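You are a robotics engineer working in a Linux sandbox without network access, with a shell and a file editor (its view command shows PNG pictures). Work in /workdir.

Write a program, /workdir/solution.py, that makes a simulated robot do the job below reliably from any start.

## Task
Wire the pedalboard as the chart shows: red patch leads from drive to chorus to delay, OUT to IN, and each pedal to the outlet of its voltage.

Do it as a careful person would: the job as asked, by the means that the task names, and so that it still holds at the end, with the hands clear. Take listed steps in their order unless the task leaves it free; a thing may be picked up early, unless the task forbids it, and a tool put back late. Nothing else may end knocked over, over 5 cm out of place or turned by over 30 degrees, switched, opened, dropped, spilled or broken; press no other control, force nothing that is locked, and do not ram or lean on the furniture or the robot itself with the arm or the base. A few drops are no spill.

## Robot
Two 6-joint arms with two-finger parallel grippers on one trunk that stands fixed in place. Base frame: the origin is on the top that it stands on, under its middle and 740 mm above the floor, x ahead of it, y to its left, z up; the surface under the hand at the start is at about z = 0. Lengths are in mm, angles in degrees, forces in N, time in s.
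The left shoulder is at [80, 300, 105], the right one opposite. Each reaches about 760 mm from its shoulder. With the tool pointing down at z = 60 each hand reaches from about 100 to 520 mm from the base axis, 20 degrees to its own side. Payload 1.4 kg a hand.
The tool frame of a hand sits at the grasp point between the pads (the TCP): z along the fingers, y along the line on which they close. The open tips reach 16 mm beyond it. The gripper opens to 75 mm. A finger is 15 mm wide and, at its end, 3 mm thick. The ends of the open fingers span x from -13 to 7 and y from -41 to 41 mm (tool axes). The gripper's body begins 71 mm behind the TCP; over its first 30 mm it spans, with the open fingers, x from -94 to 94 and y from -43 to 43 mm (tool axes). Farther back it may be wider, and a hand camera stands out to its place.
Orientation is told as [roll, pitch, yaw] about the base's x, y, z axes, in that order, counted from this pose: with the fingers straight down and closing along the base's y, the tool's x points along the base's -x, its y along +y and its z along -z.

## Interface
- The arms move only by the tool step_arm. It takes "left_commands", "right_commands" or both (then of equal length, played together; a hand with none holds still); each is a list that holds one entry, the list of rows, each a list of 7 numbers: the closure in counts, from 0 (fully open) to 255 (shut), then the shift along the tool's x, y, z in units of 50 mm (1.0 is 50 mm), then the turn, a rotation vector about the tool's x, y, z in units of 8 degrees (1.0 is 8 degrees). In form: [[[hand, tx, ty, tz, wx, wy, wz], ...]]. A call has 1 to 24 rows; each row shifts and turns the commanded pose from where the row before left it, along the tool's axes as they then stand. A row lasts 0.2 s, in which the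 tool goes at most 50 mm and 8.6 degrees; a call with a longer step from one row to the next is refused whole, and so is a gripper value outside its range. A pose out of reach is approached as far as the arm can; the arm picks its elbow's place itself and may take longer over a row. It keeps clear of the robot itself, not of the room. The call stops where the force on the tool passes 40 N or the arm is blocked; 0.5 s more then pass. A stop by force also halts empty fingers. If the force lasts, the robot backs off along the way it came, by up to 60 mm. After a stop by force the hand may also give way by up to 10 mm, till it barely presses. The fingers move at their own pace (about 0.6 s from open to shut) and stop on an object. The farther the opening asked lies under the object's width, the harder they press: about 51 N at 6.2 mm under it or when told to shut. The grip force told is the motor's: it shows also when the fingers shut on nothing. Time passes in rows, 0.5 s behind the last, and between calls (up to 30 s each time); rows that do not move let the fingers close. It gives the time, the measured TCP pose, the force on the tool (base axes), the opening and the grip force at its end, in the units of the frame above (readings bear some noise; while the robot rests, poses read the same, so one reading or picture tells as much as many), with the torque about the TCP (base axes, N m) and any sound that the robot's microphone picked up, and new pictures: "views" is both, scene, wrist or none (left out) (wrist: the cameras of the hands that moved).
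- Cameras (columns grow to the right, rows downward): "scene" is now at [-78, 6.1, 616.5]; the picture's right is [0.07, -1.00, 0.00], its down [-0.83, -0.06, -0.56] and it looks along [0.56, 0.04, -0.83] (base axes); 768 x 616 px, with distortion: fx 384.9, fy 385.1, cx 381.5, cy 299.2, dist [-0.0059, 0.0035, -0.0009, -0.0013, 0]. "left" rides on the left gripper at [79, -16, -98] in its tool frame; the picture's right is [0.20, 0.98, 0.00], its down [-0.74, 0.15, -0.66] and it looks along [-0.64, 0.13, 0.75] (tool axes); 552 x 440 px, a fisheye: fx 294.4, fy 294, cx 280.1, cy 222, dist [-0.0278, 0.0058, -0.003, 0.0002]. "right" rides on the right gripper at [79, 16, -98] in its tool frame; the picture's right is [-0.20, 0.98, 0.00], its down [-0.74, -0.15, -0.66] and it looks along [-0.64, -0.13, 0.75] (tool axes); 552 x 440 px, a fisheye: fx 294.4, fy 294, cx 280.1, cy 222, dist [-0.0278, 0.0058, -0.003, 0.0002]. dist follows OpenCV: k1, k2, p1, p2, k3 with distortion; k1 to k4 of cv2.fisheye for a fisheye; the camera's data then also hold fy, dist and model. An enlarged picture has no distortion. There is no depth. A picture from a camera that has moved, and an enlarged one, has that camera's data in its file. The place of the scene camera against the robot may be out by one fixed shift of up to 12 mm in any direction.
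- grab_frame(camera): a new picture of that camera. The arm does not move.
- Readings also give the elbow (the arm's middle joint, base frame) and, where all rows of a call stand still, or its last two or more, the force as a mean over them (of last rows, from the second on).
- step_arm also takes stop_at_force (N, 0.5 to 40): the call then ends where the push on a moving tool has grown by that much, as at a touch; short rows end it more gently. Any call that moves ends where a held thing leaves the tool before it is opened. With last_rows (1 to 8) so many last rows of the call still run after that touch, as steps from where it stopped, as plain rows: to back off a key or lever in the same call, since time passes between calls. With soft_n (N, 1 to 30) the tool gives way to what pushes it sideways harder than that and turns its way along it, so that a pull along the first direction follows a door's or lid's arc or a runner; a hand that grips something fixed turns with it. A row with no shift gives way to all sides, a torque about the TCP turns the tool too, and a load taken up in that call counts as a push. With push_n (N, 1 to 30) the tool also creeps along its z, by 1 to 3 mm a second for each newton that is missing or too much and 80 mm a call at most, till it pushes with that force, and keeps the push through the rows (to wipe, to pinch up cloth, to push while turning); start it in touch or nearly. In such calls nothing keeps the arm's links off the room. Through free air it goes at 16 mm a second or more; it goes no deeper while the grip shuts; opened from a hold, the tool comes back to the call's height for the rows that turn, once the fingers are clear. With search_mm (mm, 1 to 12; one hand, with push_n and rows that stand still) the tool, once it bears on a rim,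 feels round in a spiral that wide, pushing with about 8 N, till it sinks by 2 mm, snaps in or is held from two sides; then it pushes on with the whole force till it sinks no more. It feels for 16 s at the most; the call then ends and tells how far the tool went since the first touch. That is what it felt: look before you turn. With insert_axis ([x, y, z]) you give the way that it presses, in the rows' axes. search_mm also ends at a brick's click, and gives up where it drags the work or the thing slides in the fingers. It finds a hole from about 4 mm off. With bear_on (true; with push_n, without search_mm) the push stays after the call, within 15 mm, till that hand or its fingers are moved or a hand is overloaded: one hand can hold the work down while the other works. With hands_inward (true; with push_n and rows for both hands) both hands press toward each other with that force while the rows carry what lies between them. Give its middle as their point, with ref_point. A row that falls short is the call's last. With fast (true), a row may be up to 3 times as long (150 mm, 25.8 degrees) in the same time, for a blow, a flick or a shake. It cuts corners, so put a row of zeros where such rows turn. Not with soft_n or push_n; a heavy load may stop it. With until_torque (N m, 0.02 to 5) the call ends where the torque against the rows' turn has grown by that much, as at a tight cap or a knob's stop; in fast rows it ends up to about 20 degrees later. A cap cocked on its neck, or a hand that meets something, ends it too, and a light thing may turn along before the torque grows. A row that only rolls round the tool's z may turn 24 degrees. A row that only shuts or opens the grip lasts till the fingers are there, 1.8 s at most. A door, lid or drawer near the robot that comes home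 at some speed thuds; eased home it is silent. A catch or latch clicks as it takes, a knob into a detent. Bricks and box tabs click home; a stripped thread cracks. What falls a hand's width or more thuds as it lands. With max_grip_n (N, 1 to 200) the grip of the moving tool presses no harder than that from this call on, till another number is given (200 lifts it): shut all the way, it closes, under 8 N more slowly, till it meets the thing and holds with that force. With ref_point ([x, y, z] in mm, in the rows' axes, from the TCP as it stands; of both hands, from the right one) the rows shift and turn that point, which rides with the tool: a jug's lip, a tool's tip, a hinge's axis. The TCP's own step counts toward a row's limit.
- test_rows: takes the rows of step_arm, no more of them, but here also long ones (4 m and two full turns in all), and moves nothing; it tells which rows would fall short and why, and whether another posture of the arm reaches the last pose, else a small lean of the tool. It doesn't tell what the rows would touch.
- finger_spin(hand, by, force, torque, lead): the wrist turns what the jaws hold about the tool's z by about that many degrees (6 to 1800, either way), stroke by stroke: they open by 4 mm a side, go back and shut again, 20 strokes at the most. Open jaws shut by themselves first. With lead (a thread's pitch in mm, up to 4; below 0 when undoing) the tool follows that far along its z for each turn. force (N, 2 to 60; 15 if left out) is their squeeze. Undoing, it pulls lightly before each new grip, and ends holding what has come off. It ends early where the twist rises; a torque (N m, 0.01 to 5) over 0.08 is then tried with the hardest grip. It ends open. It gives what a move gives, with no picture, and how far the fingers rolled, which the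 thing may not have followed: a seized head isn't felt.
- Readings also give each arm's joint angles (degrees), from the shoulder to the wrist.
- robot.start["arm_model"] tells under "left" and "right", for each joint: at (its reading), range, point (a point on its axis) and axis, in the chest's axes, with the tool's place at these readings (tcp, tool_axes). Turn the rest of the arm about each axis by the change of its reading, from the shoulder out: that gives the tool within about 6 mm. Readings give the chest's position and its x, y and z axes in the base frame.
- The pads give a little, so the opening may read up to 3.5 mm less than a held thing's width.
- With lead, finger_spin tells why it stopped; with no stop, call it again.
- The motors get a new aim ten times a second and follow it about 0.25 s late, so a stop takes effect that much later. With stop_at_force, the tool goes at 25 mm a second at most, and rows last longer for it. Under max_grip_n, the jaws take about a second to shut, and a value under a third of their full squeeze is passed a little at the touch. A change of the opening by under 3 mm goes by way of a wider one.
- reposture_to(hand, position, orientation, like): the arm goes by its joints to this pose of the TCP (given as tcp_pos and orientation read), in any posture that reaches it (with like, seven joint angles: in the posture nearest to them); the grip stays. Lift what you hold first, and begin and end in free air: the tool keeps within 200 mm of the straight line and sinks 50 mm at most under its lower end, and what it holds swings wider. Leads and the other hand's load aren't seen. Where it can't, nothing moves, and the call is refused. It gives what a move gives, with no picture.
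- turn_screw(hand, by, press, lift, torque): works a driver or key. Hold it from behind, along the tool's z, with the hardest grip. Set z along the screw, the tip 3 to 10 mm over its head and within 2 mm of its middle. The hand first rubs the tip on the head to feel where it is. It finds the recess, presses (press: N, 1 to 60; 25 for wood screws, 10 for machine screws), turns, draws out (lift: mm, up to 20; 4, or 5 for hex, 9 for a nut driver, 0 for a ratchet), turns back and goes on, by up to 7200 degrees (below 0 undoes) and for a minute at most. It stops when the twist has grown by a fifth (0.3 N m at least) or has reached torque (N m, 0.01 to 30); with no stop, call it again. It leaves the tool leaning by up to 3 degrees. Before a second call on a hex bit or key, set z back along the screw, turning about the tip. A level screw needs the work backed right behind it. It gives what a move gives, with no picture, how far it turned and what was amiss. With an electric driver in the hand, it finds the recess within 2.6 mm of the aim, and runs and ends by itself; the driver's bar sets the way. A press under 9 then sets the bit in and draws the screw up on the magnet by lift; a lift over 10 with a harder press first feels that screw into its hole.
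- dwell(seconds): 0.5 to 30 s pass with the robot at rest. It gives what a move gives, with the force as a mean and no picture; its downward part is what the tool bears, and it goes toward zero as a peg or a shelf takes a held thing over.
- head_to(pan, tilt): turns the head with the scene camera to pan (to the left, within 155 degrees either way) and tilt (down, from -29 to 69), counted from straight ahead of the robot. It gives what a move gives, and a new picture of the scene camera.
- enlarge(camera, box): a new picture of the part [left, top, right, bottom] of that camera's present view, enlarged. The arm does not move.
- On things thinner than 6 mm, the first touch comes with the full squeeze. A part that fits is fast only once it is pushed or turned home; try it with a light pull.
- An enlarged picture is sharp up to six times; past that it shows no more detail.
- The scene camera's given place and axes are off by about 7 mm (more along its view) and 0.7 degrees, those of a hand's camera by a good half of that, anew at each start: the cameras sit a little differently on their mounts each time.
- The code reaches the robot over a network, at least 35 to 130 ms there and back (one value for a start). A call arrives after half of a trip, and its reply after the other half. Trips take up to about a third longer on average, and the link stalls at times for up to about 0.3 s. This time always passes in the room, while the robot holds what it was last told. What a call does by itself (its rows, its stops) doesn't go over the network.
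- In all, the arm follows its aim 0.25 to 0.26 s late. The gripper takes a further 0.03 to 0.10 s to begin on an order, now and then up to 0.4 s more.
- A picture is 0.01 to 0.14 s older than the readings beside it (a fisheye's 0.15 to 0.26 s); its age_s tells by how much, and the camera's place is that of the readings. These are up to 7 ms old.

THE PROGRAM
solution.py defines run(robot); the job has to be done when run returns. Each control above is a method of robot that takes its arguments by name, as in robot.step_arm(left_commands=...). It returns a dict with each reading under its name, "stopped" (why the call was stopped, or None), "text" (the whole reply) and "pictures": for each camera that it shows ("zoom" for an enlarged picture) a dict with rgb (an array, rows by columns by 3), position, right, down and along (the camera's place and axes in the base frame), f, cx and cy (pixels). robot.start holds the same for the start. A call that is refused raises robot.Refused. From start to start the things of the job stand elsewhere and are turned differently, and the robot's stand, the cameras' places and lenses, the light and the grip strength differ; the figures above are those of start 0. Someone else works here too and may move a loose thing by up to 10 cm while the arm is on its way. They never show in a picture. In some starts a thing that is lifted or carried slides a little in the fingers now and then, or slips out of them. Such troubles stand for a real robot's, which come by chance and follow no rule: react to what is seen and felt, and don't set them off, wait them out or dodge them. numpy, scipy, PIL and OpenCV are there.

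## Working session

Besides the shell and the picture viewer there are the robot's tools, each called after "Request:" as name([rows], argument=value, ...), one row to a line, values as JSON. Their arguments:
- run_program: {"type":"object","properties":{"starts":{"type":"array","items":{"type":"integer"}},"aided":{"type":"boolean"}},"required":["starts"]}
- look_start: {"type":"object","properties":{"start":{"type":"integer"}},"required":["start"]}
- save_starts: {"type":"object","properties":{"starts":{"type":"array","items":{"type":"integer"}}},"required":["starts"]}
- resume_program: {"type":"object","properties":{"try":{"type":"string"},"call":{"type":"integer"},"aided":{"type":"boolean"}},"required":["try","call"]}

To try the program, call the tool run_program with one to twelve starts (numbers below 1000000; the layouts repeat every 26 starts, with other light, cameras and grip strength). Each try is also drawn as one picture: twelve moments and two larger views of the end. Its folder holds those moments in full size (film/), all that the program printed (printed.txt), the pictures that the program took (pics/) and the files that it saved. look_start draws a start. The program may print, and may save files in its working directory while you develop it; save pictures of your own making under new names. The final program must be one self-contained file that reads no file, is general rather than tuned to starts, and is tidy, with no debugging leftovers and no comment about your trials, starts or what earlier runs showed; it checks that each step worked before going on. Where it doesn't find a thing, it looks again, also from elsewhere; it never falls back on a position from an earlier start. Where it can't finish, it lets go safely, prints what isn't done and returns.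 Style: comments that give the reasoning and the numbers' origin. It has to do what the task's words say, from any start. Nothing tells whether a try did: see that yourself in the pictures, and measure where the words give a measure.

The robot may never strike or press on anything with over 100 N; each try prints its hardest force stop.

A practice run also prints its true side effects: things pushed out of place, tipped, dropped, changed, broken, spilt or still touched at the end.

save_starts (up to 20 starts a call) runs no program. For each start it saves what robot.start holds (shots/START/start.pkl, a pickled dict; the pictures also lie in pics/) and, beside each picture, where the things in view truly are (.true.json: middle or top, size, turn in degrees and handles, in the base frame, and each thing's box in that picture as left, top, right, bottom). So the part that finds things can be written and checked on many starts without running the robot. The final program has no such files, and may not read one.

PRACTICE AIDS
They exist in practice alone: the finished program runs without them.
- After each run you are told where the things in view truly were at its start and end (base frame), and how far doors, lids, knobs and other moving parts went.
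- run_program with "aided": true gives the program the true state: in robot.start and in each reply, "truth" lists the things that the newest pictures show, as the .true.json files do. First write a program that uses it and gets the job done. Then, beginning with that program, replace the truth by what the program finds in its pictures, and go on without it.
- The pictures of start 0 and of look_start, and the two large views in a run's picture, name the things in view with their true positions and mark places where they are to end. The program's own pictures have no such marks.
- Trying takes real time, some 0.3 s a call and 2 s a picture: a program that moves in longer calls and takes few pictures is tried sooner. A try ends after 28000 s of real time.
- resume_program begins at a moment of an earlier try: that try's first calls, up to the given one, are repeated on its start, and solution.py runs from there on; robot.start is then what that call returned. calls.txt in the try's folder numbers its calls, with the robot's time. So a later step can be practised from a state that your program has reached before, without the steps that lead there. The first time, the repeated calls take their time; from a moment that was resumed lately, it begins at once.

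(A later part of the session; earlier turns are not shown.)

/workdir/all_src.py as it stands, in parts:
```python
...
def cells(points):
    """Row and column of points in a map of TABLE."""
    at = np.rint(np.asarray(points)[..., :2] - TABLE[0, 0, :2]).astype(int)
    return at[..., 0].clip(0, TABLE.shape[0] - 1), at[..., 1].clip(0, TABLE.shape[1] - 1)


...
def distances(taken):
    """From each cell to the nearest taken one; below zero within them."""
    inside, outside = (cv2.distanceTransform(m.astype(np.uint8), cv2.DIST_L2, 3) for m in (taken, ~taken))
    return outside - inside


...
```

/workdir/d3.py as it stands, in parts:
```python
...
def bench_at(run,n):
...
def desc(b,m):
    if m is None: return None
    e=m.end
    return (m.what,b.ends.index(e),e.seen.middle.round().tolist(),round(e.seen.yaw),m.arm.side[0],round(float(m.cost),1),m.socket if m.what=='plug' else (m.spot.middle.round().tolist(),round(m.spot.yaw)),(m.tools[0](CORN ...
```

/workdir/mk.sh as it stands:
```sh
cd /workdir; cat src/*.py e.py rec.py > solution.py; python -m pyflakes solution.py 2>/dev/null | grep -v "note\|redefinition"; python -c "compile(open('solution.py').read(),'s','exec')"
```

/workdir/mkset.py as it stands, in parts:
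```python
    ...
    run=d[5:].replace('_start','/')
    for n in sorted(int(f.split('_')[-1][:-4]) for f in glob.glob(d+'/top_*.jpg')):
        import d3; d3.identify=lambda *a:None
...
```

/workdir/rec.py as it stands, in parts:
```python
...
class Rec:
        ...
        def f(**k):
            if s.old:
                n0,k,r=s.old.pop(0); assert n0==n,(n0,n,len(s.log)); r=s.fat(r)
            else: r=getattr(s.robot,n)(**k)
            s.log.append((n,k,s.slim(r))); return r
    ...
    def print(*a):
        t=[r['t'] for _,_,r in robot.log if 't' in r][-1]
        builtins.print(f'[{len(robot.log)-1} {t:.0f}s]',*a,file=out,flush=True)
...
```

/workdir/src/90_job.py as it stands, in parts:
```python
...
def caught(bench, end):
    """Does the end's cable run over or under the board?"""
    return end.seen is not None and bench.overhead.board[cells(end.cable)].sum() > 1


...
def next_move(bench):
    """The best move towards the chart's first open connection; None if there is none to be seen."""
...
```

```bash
s=s.replace("        self.labels = []\n","        self.labels = []\n        self.misses = []                          # where fingers have come down in vain\n")
s=s.replace("boxes = [((-13, -253, 0), (140, 253, DECK + 3)),          # the board","boxes = [BOARD,")
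a=s.index("        for x, y, half, top in ((60, 300"); b=len(s)
s=s[:a]+'''        return np.array(boxes, float)

    def elbow_room(self, tool):
        """The least distance of the hand, in a pose or a stack of them, from the head's post and the arms' feet."""
        tool = self.left.base.inv() @ tool
        corners = np.array([CORNER, *itertools.product((-94, 105), (-40, 40), (-110,))])
        points = (corners @ np.swapaxes(tool.R, -1, -2) + tool.p[..., None, :])[..., :2]
        return np.min([np.linalg.norm(points - axis, axis=-1).min(-1) - radius
                       for axis, radius in (((0, 0), 45), ((60, 300), 65), ((60, -300), 65))], 0)

    def room(self, tool, opening):
        """The least distance between the hand in this pose and an obstacle."""
        points, boxes = tool(hand_points(opening))[:, None], self.obstacles()
        gaps = np.maximum(np.maximum(boxes[:, 0] - points, points - boxes[:, 1]), 0)
        return min(np.linalg.norm(gaps, axis=-1).min(), self.elbow_room(tool) + 10)


'''
s=s.replace('''            if end.kind is PATCH:                 # its stiff cable stands out before it sinks
                boxes.append(((-110, y - 3, 0), (0, y + 3, SOCKET_Z)))
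''','''            if end.kind is PATCH:                 # its stiff cable stands out before it bends
                boxes.append(((-70, y - 2, 0), (0, y + 2, SOCKET_Z)))
''')
open(p,'w').write(s)
p='src/30_arm.py'; s=open(p).read()
s=s.replace('''    def learn(self, camera):''','''    def clears(self, tools):
        """Does the robot find no fault with going through these poses, from above the first?"""
        goals = [self.command] + [self.chain.pose(self.joints_for(tool)) for tool in (tools[0].shifted(50 * Z), *tools)]
        steps = [a.inv() @ b for a, b in zip(goals, goals[1:])]
        rows = [[0, *map(float, step.p / 50), *map(float, turn_of(step.R) / 8)] for step in steps]
        text = self.robot.test_rows(**{self.side + "_commands": [rows]})["text"]
        if "fall short" in text: print("   test", text)
        return "robot's body" not in text

    def learn(self, camera):''')
open(p,'w').write(s)
s=open('d3.py').read()
s=s.replace("    def __init__(s,start): s.start=start","    def __init__(s,start): s.start=start\n    def test_rows(s,**k): return {'text':''}")
s=s.replace("e.seen=e.last=seen and Lying(e.kind,*seen);","e.seen=seen and Lying(e.kind,*seen); e.places=[e.seen]*bool(seen);")
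s=s.replace("(m.tool(CORNER)[:2].round().tolist(),m.goal(CORNER)[:2].round().tolist())","(m.tools[0](CORNER)[:2].round().tolist(),m.tools[-1](CORNER)[:2].round().tolist())")
open('d3.py','w').write(s)
E
echo "STEPS=26; ENOUGH=4" > e.py; sh mk.sh
cat > t27.py <<'E'
from d3 import *
import time
for run,ns in (('015/52',(26,195,286)),('015/53',(32,271)),('015/55',(32,239,303)),('015/56',(26,)),('015/57',(32,190)),('015/60',(27,)),('015/61',(29,)),('015/69',(35,123))):
    for n in ns:
        t=time.time(); b=bench_at(run,n); t1=time.time(); m=next_move(b); print(run,n,[int(caught(b,e)) for e in b.ends],desc(b,m),round(t1-t,1),round(time.time()-t1,1))
E
python t27.py
```

```text
015/52 26 [0, 0, 0, 0, 0, 0, 0, 0, 0, 0] ('plug', 2, [-78.0, 83.0], -90, 'l', 5.9, ('delay', 0), '') 3.1 0.0
015/52 195 [0, 0, 0, 0, 0, 0, 0, 0, 0, 0] ('plug', 9, [-44.0, -155.0], 85, 'r', 2.5, ('supply', 2), '') 2.1 0.0
015/52 286 [0, 0, 0, 0, 0, 0, 0, 0, 1, 1] ('carry', 8, [172.0, -288.0], 32, 'r', 7.2, ([-160.0, 55.0], 20), '') 2.2 0.2Traceback (most recent call last):
  File "/workdir/t27.py", line 5, in <module>
    t=time.time(); b=bench_at(run,n); t1=time.time(); m=next_move(b); print(run,n,[int(caught(b,e)) for e in b.ends],desc(b,m),round(t1-t,1),round(time.time()-t1,1))
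                                                        ~~~~~~~~~^^^
  File "/workdir/all_src.py", line 1647, in next_move
    move = make_room(bench, loose) if kind is PATCH else None
           ~~~~~~~~~^^^^^^^^^^^^^^
  File "/workdir/all_src.py", line 1604, in make_room
    moves = list(itertools.islice(ground.tows(in_the_way(end.mate)), 8))
  File "/workdir/all_src.py", line 1511, in tows
    free = distances(self.without((end, kind.cable), *[(end.mate, 0)] * with_mate) | self.barred)
                                                      ~~~~~~~~~~~~~~~~^~~~~~~~~~~
TypeError: can't multiply sequence by non-int of type 'numpy.bool'
```

```bash
cd /workdir && sed -i 's/\*\[(end.mate, 0)\] \* with_mate)/*[(end.mate, 0)] * int(with_mate))/' src/80_plan.py && sh mk.sh; python t27.py
```

```text
015/52 26 [0, 0, 0, 0, 0, 0, 0, 0, 0, 0] ('plug', 2, [-78.0, 83.0], -90, 'l', 5.9, ('delay', 0), '') 3.2 0.0
015/52 195 [0, 0, 0, 0, 0, 0, 0, 0, 0, 0] ('plug', 9, [-44.0, -155.0], 85, 'r', 2.5, ('supply', 2), '') 2.2 0.0
015/52 286 [0, 0, 0, 0, 0, 0, 0, 0, 1, 1] ('carry', 8, [172.0, -288.0], 32, 'r', 7.2, ([-160.0, 55.0], 20), '') 2.2 0.2
015/53 32 [0, 0, 0, 0, 0, 0, 0, 0, 0, 0] ('tow', 5, [-42.0, -41.0], 84, 'r', 7.1, ([-61.0, -126.0], 69), ([-61.0, -271.0], [-135.0, -346.0])) 3.0 0.2
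015/53 271 [0, 0, 0, 0, 1, 1, 0, 0, 0, 0] ('carry', 4, [-159.0, -115.0], 93, 'r', 5.5, ([-160.0, -50.0], -40), '') 2.7 0.3
015/55 32 [0, 0, 0, 0, 0, 0, 0, 0, 0, 0] ('tow', 7, [-27.0, -8.0], 89, 'r', 8.0, ([-69.0, -119.0], 68), ([-66.0, -264.0], [-200.0, -342.0])) 2.9 0.2
015/55 239 [0, 0, 0, 0, 0, 0, 1, 1, 0, 0] ('carry', 6, [-91.0, -145.0], 74, 'r', 5.4, ([-85.0, -140.0], -60), '') 2.1 0.3
015/55 303 [0, 0, 0, 0, 0, 0, 0, 1, 0, 0] ('carry', 6, [-255.0, -148.0], 27, 'r', 4.7, ([-160.0, 55.0], 20), '') 2.1 0.2
015/56 26 [0, 0, 0, 0, 0, 0, 0, 0, 0, 0] ('carry', 7, [-75.0, -18.0], 113, 'l', 9.1, ([-145.0, -95.0], 100), '') 3.5 0.5
015/57 32 [0, 0, 0, 0, 0, 0, 0, 0, 0, 0] ('tow', 9, [-31.0, -44.0], 76, 'r', 6.5, ([-69.0, -121.0], 63), ([-117.0, -293.0], [-208.0, -346.0])) 4.0 0.2
015/57 190 [0, 0, 0, 0, 0, 0, 1, 1, 0, 0] ('carry', 6, [-93.0, -128.0], 68, 'r', 4.8, ([-100.0, -110.0], -40), '') 2.3 0.3
015/60 27 [0, 0, 0, 0, 0, 0, 0, 0, 0, 0] ('plug', 3, [-187.0, 31.0], -69, 'l', -2.6, ('delay', 0), '') 3.9 0.0
015/61 29 [0, 0, 0, 0, 0, 0, 0, 0, 1, 1] ('plug', 8, [-82.0, -49.0], 120, 'r', 2.9, ('supply', 1), '') 3.7 0.3
015/69 35 [0, 0, 0, 0, 0, 0, 0, 0, 0, 0] ('tow', 8, [-178.0, -35.0], 101, 'r', 12.8, ([-166.0, -89.0], 80), ([-79.0, -253.0], [-153.0, -328.0])) 3.4 0.3
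015/69 123 [0, 0, 0, 0, 0, 0, 0, 0, 0, 0] ('tow', 1, [-43.0, 143.0], 16, 'l', 5.0, ([-129.0, 92.0], 42), ([-98.0, 129.0], [-173.0, 55.0])) 3.5 0.1
```

```bash
cd /workdir && python - <<'E'
p='src/90_job.py'; s=open(p).read()
s=s.replace('''    return end.seen is not None and bench.overhead.board[cells(end.cable)].sum() > 1
''','''    return end.seen is not None and distances(bench.overhead.board)[cells(end.cable)].min() < 7
''')
open(p,'w').write(s)
E
cat > t28.py <<'E'
from d3 import *
import time
for run in sorted(glob.glob('runs/012_*'))+sorted(glob.glob('runs/015_*')):
    n=min(int(f.split('_')[-1][:-4]) for f in glob.glob(run+'/top_*.jpg')); run=run[5:].replace('_start','/')
    try: b=bench_at(run,n)
    except Exception as e: print(run,repr(e)); continue
    d=distances(b.overhead.board)
    print(run,int(run[4:])%26,[e.seen and int(d[cells(e.cable)].min()) for e in b.ends[4:]],desc(b,next_move(b)))
E
python t28.py
```

```text
Traceback (most recent call last):
  File "/workdir/t28.py", line 4, in <module>
    n=min(int(f.split('_')[-1][:-4]) for f in glob.glob(run+'/top_*.jpg')); run=run[5:].replace('_start','/')
ValueError: min() iterable argument is empty
```

```bash
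cd /workdir && ls && wc -l src/*.py && cat mk.sh e.py rec.py && cat t28.py
```

```text
all_src.py
cam.py
d2.py
d3.py
dev.py
e.py
e0.py
ex.py
exp_common.py
kin.py
m26.py
mem.log
mk.sh
mkset.py
pics
rec.py
runs
set
shots
sm.py
solution.py
src
src_old1
src_old2
start0
t1.py
t10.py
t11.py
t12.py
t13.py
t2.py
t20.py
t21.py
t22.py
t23.py
t24.py
t25.py
t26.py
t27.py
t28.py
t3.py
t4.py
t5.py
t6.py
t7.py
t8.py
t9.py
tl.py
tops.py
v
x1.py
  132 src/10_view.py
  165 src/20_board.py
  244 src/30_arm.py
  148 src/40_plug.py
  242 src/50_table.py
  185 src/60_bench.py
  249 src/70_hand.py
  200 src/80_plan.py
  191 src/90_job.py
 1756 total
cd /workdir; cat src/*.py e.py rec.py > solution.py; python -m pyflakes solution.py 2>/dev/null | grep -v "note\|redefinition"; python -c "compile(open('solution.py').read(),'s','exec')"
STEPS=26; ENOUGH=4
import pickle, glob as _glob, os as _os
def _loadlog(run):
    d=_glob.glob(f'/workdir/runs/{run}*')[0]
    log=pickle.load(open(d+'/log.pkl','rb'))
    fs={}
    for f in sorted(_glob.glob(d+'/pics/*.png'),key=lambda f:int(_os.path.basename(f).split('_')[0])):
        fs.setdefault(f[:-4].split('_')[-1],[]).append(f)
    for n,k,r in log[::-1]:
        for c,p in r.get('pictures',{}).items():
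            if 'file' not in p: p['file']=fs[c].pop()
    return log
class Rec:
    def __init__(s,robot,resume=None):
        s.robot=robot; s.Refused=robot.Refused; s.old=[]
        if resume:
            s.old=_loadlog(resume[0])[:resume[1]+1]; s.start=s.fat(s.old.pop(0)[2])
        else: s.start=robot.start
        s.log=[('start',{},s.slim(s.start))]
    def fat(s,r):
        return dict(r,pictures={c:dict(p,rgb=cv2.imread(p['file'])[:,:,::-1].copy()) for c,p in r['pictures'].items()})
    def slim(s,r):
        return {k:({c:{a:b for a,b in p.items() if a!='rgb'} for c,p in v.items()} if k=='pictures' else v) for k,v in r.items()}
    def __getattr__(s,n):
        def f(**k):
            if s.old:
                n0,k,r=s.old.pop(0); assert n0==n,(n0,n,len(s.log)); r=s.fat(r)
            else: r=getattr(s.robot,n)(**k)
            s.log.append((n,k,s.slim(r))); return r
        return f
    def save(s): pickle.dump(s.log,open('log.pkl','wb'))
def _top(o,plugs=(),lines=()):
    im=np.ascontiguousarray(o.rgb.copy())
    P=lambda p:tuple(int(v) for v in cells(p)[::-1])
    for k,l in enumerate(lines):
        if l is not None:
            for p in l[::2]: cv2.circle(im,P(p),1,[(0,255,255),(255,0,255),(255,255,0),(255,255,255),(80,160,255)][k//2%5],-1)
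    for p in plugs:
        if p: cv2.line(im,P(p.at(0.)),P(p.at(p.kind.length)),(0,255,0),1); cv2.circle(im,P(p.at(0.)),2,(0,255,0),-1)
    im=np.ascontiguousarray(im[::-1,::-1])
    for k,p in enumerate(plugs):
        if p:
            c=P(p.at(-8.)); cv2.putText(im,'%d'%k,(im.shape[1]-c[0],im.shape[0]-c[1]),0,.45,(255,255,255),1)
    return im.clip(0,255).astype(np.uint8)
_run=run
def run(robot):
    global print, note
    import builtins, traceback, time
    np.set_printoptions(precision=1,suppress=True,linewidth=200)
    robot=Rec(robot,globals().get('RESUME'))
    out=open('out.txt','w'); notes=[]
    plain=lambda v:(v.R,v.p) if isinstance(v,Pose) else v
    def print(*a):
        t=[r['t'] for _,_,r in robot.log if 't' in r][-1]
        builtins.print(f'[{len(robot.log)-1} {t:.0f}s]',*a,file=out,flush=True)
    def note(what,bench=None,**k):
        n=len(robot.log)-1
        if bench:
            cv2.imwrite(f'top_{n:03d}.jpg',_top(bench.overhead,[e.seen for e in bench.ends],[None if e.socket else e.cable for e in bench.ends])[...,::-1])
            k=dict(scene=bench.scene.pose,base=bench.left.base,sockets=[e.socket for e in bench.ends],errors=[a.errors for a in bench.arms],
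                ends=[(e.seen and (e.seen.middle,e.seen.yaw,e.seen.score),e.cable,[t if isinstance(t,str) else (t[0],t[1].side) for t in e.tried],e.home) for e in bench.ends])
            print('look base',bench.left.base.p[:2],round(heading(bench.left.base.R[:,0]),1),[None if e.socket else e.seen and round(float(e.seen.score),2) for e in bench.ends])
        notes.append((what,n,{a:plain(b) for a,b in k.items()}))
    try: _run(robot)
    except Exception: print(traceback.format_exc())
    finally: robot.save(); pickle.dump(notes,open('notes.pkl','wb'))
from d3 import *
import time
for run in sorted(glob.glob('runs/012_*'))+sorted(glob.glob('runs/015_*')):
    n=min(int(f.split('_')[-1][:-4]) for f in glob.glob(run+'/top_*.jpg')); run=run[5:].replace('_start','/')
    try: b=bench_at(run,n)
    except Exception as e: print(run,repr(e)); continue
    d=distances(b.overhead.board)
    print(run,int(run[4:])%26,[e.seen and int(d[cells(e.cable)].min()) for e in b.ends[4:]],desc(b,next_move(b)))
```

```bash
cd /workdir && cat src/10_view.py src/20_board.py src/30_arm.py
```

```text
import itertools

import cv2
import numpy as np
from scipy.optimize import least_squares
from scipy.spatial.transform import Rotation

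X, Y, Z = np.eye(3)


def unit(v):
    return v / (np.linalg.norm(v, axis=-1, keepdims=True) + 1e-12)


def turn(rotvec_deg):
    return Rotation.from_rotvec(np.array(rotvec_deg, float), degrees=True).as_matrix()


def about(axis, degrees):
    return turn(np.multiply.outer(degrees, axis))


def turn_of(R):
    return Rotation.from_matrix(R).as_rotvec(degrees=True)


class Pose:
    """A rigid placement, or a stack of them: R holds the axes as columns, p the origin."""

    def __init__(self, R=np.eye(3), p=np.zeros(3)):
        self.R, self.p = np.array(R, float), np.array(p, float)

    def __matmul__(self, other):
        return Pose(self.R @ other.R, (self.R @ other.p[..., None])[..., 0] + self.p)

    def __call__(self, points):
        return np.asarray(points, float) @ self.R.T + self.p

    def inv(self):
        return Pose(self.R.T, -self.R.T @ self.p)

    def nudged(self, d):
        """Shifted by d[:3] mm and turned about its own origin by d[3:] degrees (outer axes)."""
        return Pose(turn(d[3:]) @ self.R, self.p + d[:3])

    def shifted(self, d):
        return Pose(self.R, self.p + d)

    def minus(self, other):
        return np.r_[self.p - other.p, turn_of(self.R @ other.R.T)]


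class View:
    """A picture with its lens, and the camera's pose: as told by the robot, and as believed."""

    def __init__(self, pic):
        self.rgb = np.asarray(pic["rgb"], np.float32)
        self.f, self.fy = pic["f"], pic.get("fy", pic["f"])
        self.cx, self.cy = pic["cx"], pic["cy"]
        self.dist, self.fisheye = pic.get("dist"), pic.get("model") == "fisheye"
        axes = np.array([pic["right"], pic["down"], pic["along"]]).T
        self.told = Pose(Rotation.from_matrix(axes).as_matrix(), pic["position"])
        self.pose = self.told

    def lens(self, c):
        """Pixels of points given in the camera's axes."""
        x, y, z, d = c[..., 0], c[..., 1], c[..., 2], self.dist
        if self.fisheye:
            r = np.hypot(x, y) + 1e-9
            t = np.arctan2(r, z)
            t2 = t * t
            k = t * (1 + t2 * (d[0] + t2 * (d[1] + t2 * (d[2] + t2 * d[3])))) / r
            x, y = x * k, y * k
        else:
            z = np.maximum(z, 1e-3)
            x, y = x / z, y / z
            if d is not None:
                r2 = x * x + y * y
                k = 1 + r2 * (d[0] + r2 * (d[1] + r2 * d[4]))
                x, y = (x * k + 2 * d[2] * x * y + d[3] * (r2 + 2 * x * x),
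                        y * k + 2 * d[3] * x * y + d[2] * (r2 + 2 * y * y))
        return np.stack([self.f * x + self.cx, self.fy * y + self.cy], -1)

    def pixels(self, points, pose=None):
        return self.lens((pose or self.pose).inv()(points))

    def inside(self, px, margin=0):
        h, w = self.rgb.shape[:2]
        u, v = px[..., 0], px[..., 1]
        ok = (u >= margin) & (u <= w - 1 - margin) & (v >= margin) & (v <= h - 1 - margin)
        if self.fisheye:                          # the corners beyond the image circle are black
            ok &= np.hypot(u - self.cx, v - self.cy) < 0.97 * self.f - margin
        return ok

    def sample(self, points, image=None):
        """The picture's values at a 2-D grid of points; NaN where it doesn't reach."""
        px = self.pixels(points).astype(np.float32)
        out = cv2.remap(self.rgb if image is None else image, px[..., 0], px[..., 1], cv2.INTER_LINEAR)
        out[~self.inside(px)] = np.nan
        return out


def enlarged(robot, camera, view, centre, size):
    """A new, enlarged picture of the pixels around `centre` in a camera's view, with that view's pose."""
    full = np.array(view.rgb.shape[1::-1])
    size = np.minimum(size, full)
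    corner = np.clip(centre - size / 2, 0, full - size)
    zoom = View(robot.enlarge(camera=camera, box=[int(v) for v in (*corner, *(corner + size))])["pictures"]["zoom"])
    zoom.pose = view.pose
    return zoom


def grid(centre, a, b, half_a, half_b, step):
    """Points of a flat patch: columns run along a, rows along b."""
    u = np.arange(-round(half_a / step), round(half_a / step) + 1) * step
    v = np.arange(-round(half_b / step), round(half_b / step) + 1) * step
    return np.asarray(centre, float) + u[None, :, None] * a + v[:, None, None] * b


def peak(score):
    """Highest value of a 2-D map, and its place (column, row) from the middle, between pixels."""
    r, c = np.unravel_index(np.argmax(score), score.shape)
    h, w = score.shape
    if not (0 < r < h - 1 and 0 < c < w - 1):
        return -1.0, np.zeros(2)

    def vertex(a, b, c_):
        return 0.5 * (a - c_) / min(a - 2 * b + c_, -1e-9)
    return score[r, c], np.array([c - (w - 1) / 2 + vertex(*score[r, c - 1:c + 2]),
                                  r - (h - 1) / 2 + vertex(*score[r - 1:r + 2, c])])


# ---------------------------------------------------------------------------------------------
# The pedalboard. All work is planned in its frame: the origin is on the table under the middle
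# of the boxes' front plane, x runs into the sockets, y to the left, z up. The sizes are the
# product's, measured in enlarged pictures against its overall length of 502 mm.
# ---------------------------------------------------------------------------------------------
DECK = 25.0                                       # top of the board under the boxes
BOARD = (-13, -253, 0), (140, 253, DECK + 3)      # its corners, with the cheeks at its ends
SOCKET_Z = 39.0
#         name      middle y  half width  depth  top   socket pitch
BOXES = {"drive": (187.0, 47.0, 114.0, 63.0, 30.0),
         "chorus": (69.0, 47.0, 114.0, 63.0, 30.0),
         "delay": (-49.0, 47.0, 114.0, 63.0, 30.0),
         "supply": (-177.0, 56.0, 80.0, 63.0, 36.0)}
PEDALS = ("drive", "chorus", "delay")
IN, POWER, OUT = 0, 1, 2                          # a pedal's sockets from left to right
SOCKETS = {(name, k): np.array([0.0, y + (1 - k) * pitch, SOCKET_Z])
           for name, (y, _, _, _, pitch) in BOXES.items() for k in range(3)}
MOUTH = np.array([0.0, 0.2, 0.45])                # a socket's axis, against where its dark disc shows
STEP = 0.25                                       # mm per pixel of a rectified patch


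def colour_maps(rgb):
    """How yellow, blue and green each pixel is (0 to 1), whatever the light's cast."""
    r, g, b = np.moveaxis(rgb + 4, -1, 0)
    top = rgb.max(-1)
    yellow = np.clip((0.34 - b / r) / 0.1, 0, 1) * (g > 0.5 * r) * (g < 1.1 * r) * (top > 50)
    blue = np.clip((b / r - 1.35) / 0.3, 0, 1) * (b > g) * (top > 50)
    green = np.clip((g / np.maximum(r, b) - 1.15) / 0.15, 0, 1) * (top > 40)
    return np.stack([yellow, blue, green]).astype(np.float32)


def colour_model():
    """Points on the pedals and just around them, the colour map (index) to read at each, and a
    weight: above zero where that colour should show, below zero where it should not."""
    model = []
    for kind, name in enumerate(PEDALS):
        y, half, depth, top, _ = BOXES[name]
        for dy in np.linspace(2 - half, half - 2, 9):
            for x, z, w in ((0, DECK + 2, 1), (0, DECK + 7, 1), (0, DECK - 2, -1), (0, DECK - 7, -1),
                            (0, top - 17, 1), (22, top, 0.5), (depth - 5, top, 0.5), (depth + 5, top, -0.5)):
                model.append((x, y + dy, z, kind, w))
        for side in (-1, 1):
            for z in (DECK + 2, DECK + 5, DECK + 8):
                model += [(0, y + side * (half + dy), z, kind, -np.sign(dy)) for dy in (-6, -2, 2, 6)]
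    model = np.array(model)
    return model[:, :3], model[:, 3].astype(int), model[:, 4] / model[:, 4].clip(0).sum()


def find_board(view):
    """The board's frame in the frame of the view's pose, to about 10 mm: the place on the table
    where a yellow, a blue and a green box stand side by side. None if there is none."""
    step, best = 4.0, (0.5, None)
    for yaw in range(-30, 31, 6):
        axes = turn(yaw * Z)
        plane = grid([450, 0, BOXES["drive"][3]], axes[:, 1], axes[:, 0], 640, 280, step)
        maps = colour_maps(np.nan_to_num(view.sample(plane)))
        fits = []
        for name, colour in zip(PEDALS, maps):    # a box of that colour, with less of it all round
            y, half, depth = np.array(BOXES[name][:3]) / step
            inner = cv2.blur(colour, (int(2 * half), int(depth)))
            outer = cv2.blur(colour, (int(2 * half) + 10, int(depth) + 10))
            fits.append(np.roll(2 * inner - outer, (-round(depth / 2 - 4), -round(y)), (0, 1)).clip(0))
        score = np.prod(fits, 0) ** (1 / 3)
        at = np.unravel_index(score.argmax(), score.shape)
        if score[at] > best[0]:
            best = score[at], Pose(axes, plane[at] * [1, 1, 0])
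    return best[1]


def coarse_register(view, sigma):
    """Move the camera's pose till the coloured boxes fall on their colours (a cross-entropy
    search). Returns the share of the model's points that then agree."""
    maps = np.stack([cv2.GaussianBlur(m, (0, 0), 1.2) for m in colour_maps(view.rgb)])
    points, kinds, weight = colour_model()
    rng, sigma = np.random.default_rng(0), np.array(sigma, float)
    mean, cov = np.zeros(6), np.diag(sigma ** 2)
    for _ in range(18):
        d = rng.multivariate_normal(mean, cov, 500)
        px = view.lens((points - (view.pose.p + d[:, None, :3])) @ (turn(d[:, 3:]) @ view.pose.R))
        ok = view.inside(px)
        u, v = np.moveaxis(np.rint(px * ok[..., None]).astype(int), -1, 0)
        agree = (maps[kinds, v, u] * ok) @ weight
        best = d[np.argsort(0.004 * ((d / sigma) ** 2).sum(1) - agree)[:50]]
        mean, cov = best.mean(0), 1.3 * np.cov(best.T) + np.diag((0.02 * sigma) ** 2)
    view.pose = view.pose.nudged(mean)
    return agree.max()


def hole_template():
    """A socket as it looks from the front: a dark disc of about 6.5 mm in a bright face."""
    r = np.linalg.norm(grid(np.zeros(3), Y, Z, 6.5, 6.5, STEP), axis=-1)
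    return cv2.GaussianBlur((r > 3.2).astype(np.float32), (0, 0), 0.4 / STEP)


class Mark:
    """A flat patch of the board with a known look, which a camera can find again."""

    def __init__(self, centre, a, b, look, socket=None):
        self.centre, self.a, self.b, self.look, self.socket = np.array(centre, float), a, b, look, socket

    def find(self, view, reach, image):
        """Where the patch shows in the picture (pixel), looking up to reach mm around."""
        h, w = self.look.shape
        patch = view.sample(grid(self.centre, self.a, self.b, (w // 2) * STEP + reach,
                                 (h // 2) * STEP + reach, STEP), image)
        if np.isnan(patch).mean() > 0.25:
            return None
        patch[np.isnan(patch)] = np.nanmedian(patch)
        value, shift = peak(cv2.matchTemplate(patch, self.look, cv2.TM_CCOEFF_NORMED))
        if value < 0.8:
            return None
        return view.pixels(self.centre + STEP * (shift[0] * self.a + shift[1] * self.b))


HOLES = [Mark(p - 0.5 * X, Y, Z, hole_template(), key) for key, p in SOCKETS.items()]   # rims stand proud


def tones(view):
    """One grey picture for holes and one for print. Holes are dark in the strongest colour
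    channel; the print is white or black, which stands out best in red on every box."""
    return np.ascontiguousarray(view.rgb.max(-1)), np.ascontiguousarray(view.rgb[..., 0])


def register(views, marks, sigma, reaches=(6, 2.5)):
    """Refine the common pose of pictures from one camera place by the marks that they show.
    The believed pose counts as a weak measurement. Returns the marks found, and their pixels."""
    start, found = views[0].pose, []
    images = [tones(v) for v in views]
    d = np.zeros(6)
    for reach in reaches:
        found = [(v, m, px) for v, (holes, ink) in zip(views, images) for m in marks
                 for px in [m.find(v, reach, holes if m.socket else ink)] if px is not None]
        if len(found) < 3:
            break

        def misses(d_):                           # in mm at the mark's distance
            pose = start.nudged(d_)
            return np.array([(v.pixels(m.centre, pose) - px) * np.linalg.norm(m.centre - pose.p) / v.f
                             for v, m, px in found])
        for scale in (5, 1.5):                    # marks are good to about 0.2 mm
            d = least_squares(lambda d_: np.r_[misses(d_).ravel() / 0.2, d_ / sigma], d,
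                              loss="cauchy", f_scale=scale).x
        found = [f for f, miss in zip(found, misses(d)) if np.linalg.norm(miss) < 0.9]
        for v in views:
            v.pose = start.nudged(d)
    return found


def print_marks(views):
    """The printed labels as the scene camera shows them now, to be found by the hand cameras.
    They stay in sight when the sockets are filled."""
    spots = []
    for (name, _), p in SOCKETS.items():
        spots.append(((0, p[1], SOCKET_Z + 17.5), Y, Z, 13, 5.5))
        spots.append(((11.0, p[1], BOXES[name][3]), Y, X, 13, 7))
    marks = []
    for centre, a, b, half_a, half_b in spots:
        for view in views:
            look = view.sample(grid(centre, a, b, half_a, half_b, STEP), tones(view)[1])
            if not np.isnan(look).any():
                marks.append(Mark(centre, a, b, cv2.GaussianBlur(look, (0, 0), 0.3 / STEP)))
                break
    return marks


# ---------------------------------------------------------------------------------------------
# The arms
# ---------------------------------------------------------------------------------------------
JOINTS = [0, 1, 3, 4, 5, 6]                       # the third of the seven readings is no joint
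UPRIGHT = np.array([0, 0, 0, 0, 90, 0.0])
DOWN = np.diag([-1.0, 1.0, -1.0])                 # the tool's axes at orientation [0, 0, 0]
OPEN = 75.0
STIFFNESS = np.array([80, 80, 80, 10, 10, 10.0])  # N m per radian: read torque against the joints' lag


class Setback(Exception):
    """A step didn't work. The hand lets go safely, and the job goes on from a fresh look."""


def tool_pose(p, yaw=0.0, pitch=0.0, roll=0.0):
    """The tool heading along yaw, its fingers pitched that way, and rolled about that heading."""
    return Pose(about(Z, yaw) @ about(X, roll) @ about(Y, -pitch) @ DOWN, p)


class Chain:
    """An arm's kinematics from robot.start["arm_model"], in the base frame: a swing about the
    upright, three pitch joints, and a wrist whose last two axes meet."""

    def __init__(self, start, side):
        model, chest = start["arm_model"][side], np.array(start["chest position"])
        self.rest, self.limits = np.array(model["at"])[JOINTS], np.array(model["range"])[JOINTS]
        self.points, self.axes = np.array(model["point"])[JOINTS] + chest, unit(np.array(model["axis"])[JOINTS])
        self.tool = Pose(np.array(model["tool_axes"]).T, model["tcp"] + chest)
        # Stretched upright, the arm lies in one plane with all axes along the base's. That rids
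        # the model of its rounding, so that the closed solution below is exact.
        tool, axes, points = self.frames(UPRIGHT)
        points[:, 1] = tool.p[1] = points[0, 1]
        self.rest, self.axes, self.points, self.tool = UPRIGHT, np.round(axes), points, Pose(np.round(tool.R), tool.p)
        wrist = np.r_[points[5, :2], points[4, 2]]
        self.wrist = self.tool.inv()(wrist)
        self.links = np.diff([*points[:4], wrist], axis=0) @ [1, 0, 1j]          # as complex numbers in that plane
        self.limits[2, 0] = np.angle(self.links[2] / self.links[1], deg=True) + 10      # never quite straight

    def frames(self, q):
        """The tool's pose, and each joint's axis and a point on it."""
        R, t, axes, points = np.eye(3), np.zeros(3), [], []
        for axis, point, step in zip(self.axes, self.points, turn(self.axes * (q - self.rest)[:, None])):
            axes.append(R @ axis)
            points.append(R @ point + t)
            t, R = t + R @ (point - step @ point), R @ step
        return Pose(R, t) @ self.tool, np.array(axes), np.array(points)

    def pose(self, q):
        return self.frames(q)[0]

    def solve(self, goal):
        """Joint angles for a pose, or for a stack of poses. Too far off, the arm points that way."""
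        foot, upper, fore, hand = self.links
        x, y, z = np.moveaxis(goal.R @ self.wrist + goal.p - self.points[0], -1, 0)
        swing = np.arctan2(y, x)
        R = about(Z, -np.degrees(swing)) @ goal.R @ self.tool.R.T
        pitch = np.arctan2(R[..., 0, 2], R[..., 2, 2]) % (2 * np.pi)
        span = np.hypot(x, y) + 1j * z - foot - hand * np.exp(-1j * pitch)
        bend = (abs(span) ** 2 - abs(upper) ** 2 - abs(fore) ** 2) / (2 * abs(upper * fore))
        elbow = np.arccos(np.clip(bend, -1, 1)) + np.angle(fore / upper)
        shoulder = np.angle((upper + fore * np.exp(-1j * elbow)) / span)
        q = np.stack([swing, shoulder, elbow, pitch - shoulder - elbow, -np.arcsin(R[..., 1, 2].clip(-1, 1)),
                      np.arctan2(R[..., 1, 0], R[..., 1, 1])], -1)
        return UPRIGHT + np.degrees(q) * self.axes.sum(1)

    def slack(self, q):
        """Degrees left to the nearest joint limit."""
        return np.minimum(q - self.limits[:, 0], self.limits[:, 1] - q).min(-1)


class Arm:
    """One arm, moved in the board's frame.

    The readings are those of the motors, so the true pose is modelled as the read joints plus an
    offset each, on a base that stands a little off; every sight of the board refines both.
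    Friction lets each joint rest up to `lag` degrees behind its command, so commands lead by
    that much in the direction of travel."""

    def __init__(self, robot, side):
        self.robot, self.side, self.base = robot, side, Pose()
        self.chain = Chain(robot.start, side)
        self.lag = np.array([0.35, 0.82, 0.87, 0.6, 0.58, 0.5])        # both refined by every free move
        self.bias = np.array([0, -0.25, -0.08, -0.1, 0, 0])
        self.errors = np.zeros(9)                 # six joint offsets, then the base's shift
        self.sights = []
        self.opening, self.parked = OPEN, False
        self.take(robot.start)
        self.restart()
        self.lens = View(robot.start["pictures"][side])
        self.mount = self.read.inv() @ self.lens.told

    def restart(self):
        self.command, self.aim, self.lead, self.load = self.read, self.q, np.zeros(6), np.zeros(6)

    def take(self, reply):
        """Note a reply's readings. Joints come from the pose, which is told more finely."""
        get = lambda name: np.array(reply[f"{self.side}_{name}"], float)
        self.read = Pose(Rotation.from_euler("xyz", get("orientation"), degrees=True).as_matrix() @ DOWN,
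                         get("tcp_pos"))
        self.q = self.chain.solve(self.read)
        self.gap, self.force = float(get("finger_gap")), self.base.R @ get("force")
        self.reply = reply

    def pose_at(self, q, errors=None):
        errors = self.errors if errors is None else errors
        return self.base @ self.chain.pose(q + errors[:6]).shifted(errors[6:])

    @property
    def pose(self):
        return self.pose_at(self.q)

    def joints_for(self, pose):
        """The readings at which the tool truly has this pose."""
        return self.chain.solve((self.base.inv() @ pose).shifted(-self.errors[6:])) - self.errors[:6]

    def slack(self, pose):
        return self.chain.slack(self.joints_for(pose))

    def clears(self, tools):
        """Does the robot find no fault with going through these poses, from above the first?"""
        goals = [self.command] + [self.chain.pose(self.joints_for(tool)) for tool in (tools[0].shifted(50 * Z), *tools)]
        steps = [a.inv() @ b for a, b in zip(goals, goals[1:])]
        rows = [[0, *map(float, step.p / 50), *map(float, turn_of(step.R) / 8)] for step in steps]
        text = self.robot.test_rows(**{self.side + "_commands": [rows]})["text"]
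        if "fall short" in text: print("   test", text)
        return "robot's body" not in text

    def learn(self, camera):
        """Refit the errors to all true camera poses seen so far (each good to 1 mm, 0.4 degrees)."""
        self.sights.append((self.q, self.base.inv() @ camera))
        self.refit()

    def refit(self):
        prior = np.array([1, 1, 1, 2, 2, 3, 12, 12, 3.0])

        def misses(errors):
            return np.concatenate([(self.pose_at(q, errors) @ self.mount).minus(self.base @ seen)
                                   / [1, 1, 1, 0.4, 0.4, 0.4] for q, seen in self.sights] + [errors / prior])
        self.errors = least_squares(misses, self.errors, loss="soft_l1", max_nfev=8).x

    def rows_to(self, goal):
        """Rows that take the command to a base-frame pose, within a row's 50 mm and 8.6 degrees."""
        step = self.command.inv() @ goal
        spin = turn_of(step.R)
        n = int(max(1, np.ceil(np.linalg.norm(step.p) / 49), np.ceil(np.linalg.norm(spin) / 8.5)))
        self.command = goal
        return [[self.closure(), *(turn(spin * k / n).T @ step.p / n / 50), *(spin / n / 8)] for k in range(n)]

    def closure(self):
        return round(255 * (1 - self.opening / OPEN))

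    def still(self, n):
        return [[self.closure(), 0, 0, 0, 0, 0, 0]] * n

    def play(self, rows, **options):
        """Run rows, 24 to a call. Returns why the arm stopped early, or None."""
        self.heard = ""
        for k in range(0, len(rows), 24):
            part = [[float(x) for x in row] for row in rows[k:k + 24]]
            reply = self.robot.step_arm(**{self.side + "_commands": [part]}, **options)
            self.take(reply)
            self.heard += str(reply.get("heard", ""))
            if reply["stopped"]:
                self.restart()                    # a stop leaves the command where the arm is
                return reply["stopped"]
            if "out of reach" in reply["text"]:
                print("   short:", [l for l in reply["text"].split("\n") if "out of reach" in l])
                self.reset_command()
                return "out of reach"
        return None

    def reset_command(self):
        """Rows add up, so one that fell short leaves the command unknown. Set it anew, to where the arm is."""
        position, orientation, joints = (self.reply[f"{self.side}_{name}"]
                                         for name in ("tcp_pos", "orientation", "joint angles"))
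        self.restart()
        try:
            self.take(self.robot.reposture_to(hand=self.side, position=position, orientation=orientation, like=joints))
        except self.robot.Refused as e:
            print("   refused", e)

    def give(self, q, force, point):
        """How far (degrees) the soft joints give when the tool pushes with `force` at `point`."""
        pose, axes, points = self.chain.frames(q)
        return np.degrees(np.cross(axes, pose(point) - points) @ (self.base.R.T @ force) / 1000 / STIFFNESS)

    def rows_through(self, *goals, speed=35.0, push=None):
        """Rows through poses in straight lines, at `speed` mm a row.
        push: a force and its point (tool axes) that the tool is to exert at the end."""
        path = [self.aim]
        for goal in goals:
            q0, p0 = path[-1], self.pose_at(path[-1]).p
            q1 = self.joints_for(goal)
            if self.chain.slack(q1) < 0:
                raise Setback(f"the {self.side} arm can't reach")
            n = int(max(1, np.ceil(np.linalg.norm(goal.p - p0) / speed), np.ceil(np.abs(q1 - q0).max() / 7)))
            for t in np.arange(1, n + 1) / n:     # turning as the joints would keeps within their limits
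                blend = q0 + t * (q1 - q0)
                q = self.joints_for(Pose(self.pose_at(blend).R, p0 + t * (goal.p - p0)))
                path.append(blend if self.chain.slack(q) < 1 else q)
        load = np.zeros(6) if push is None else self.give(path[-1], *push)
        path += [path[-1]] * int(np.abs(load - self.load).max() / 4 + 2 - len(path))
        rows = []
        for before, q, part in zip(path, path[1:], np.linspace(self.load, load, len(path))[1:]):
            self.lead = np.where(np.abs(q - before) > 0.02, np.sign(q - before), self.lead)
            command = np.clip(q + part + self.lead * self.lag + self.bias, *(self.chain.limits + [0.7, -0.7]).T)
            rows += self.rows_to(self.chain.pose(command))
        self.aim, self.load, self.parked = path[-1], load, False
        return rows

    def move(self, *goals, speed=35.0, rest=1, free=True):
        """Go through poses and rest for some rows. Where a free move ends tells of the friction."""
        first = self.q
        stopped = self.play(self.rows_through(*goals, speed=speed) + self.still(rest))
        if free and rest and not stopped:
            miss = ((self.aim - first) * self.lead > 0.5) * np.clip(self.aim - self.q, -0.3, 0.3)
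            self.lag += 0.15 * miss * self.lead
            self.bias += 0.25 * miss
        return stopped

    def grip(self, opening, **options):
        self.opening = opening
        return self.play(self.still(2), **options)

    def park(self):
        """Up and back over the arm's own base, where it hides nothing from the scene camera."""
        if not self.parked:
            out = 1 if self.side == "left" else -1
            self.move(self.base @ tool_pose([310, 330 * out, 260], 7 * out, 35), speed=48, rest=0)
            self.parked = True

    def view(self):
        """The hand camera's picture, with the pose that the arm's model gives it."""
        view = View(self.robot.grab_frame(camera=self.side)["pictures"][self.side])
        view.pose = self.pose @ self.mount
        return view

    def zoom(self, points):
        """An enlarged picture of these points, with the pose that the arm's model gives it."""
        self.lens.pose = self.pose @ self.mount
        px = self.lens.pixels(points)
        return enlarged(self.robot, self.side, self.lens, (px.min(0) + px.max(0)) / 2, max(110, np.ptp(px, axis=0).max() + 50))
```

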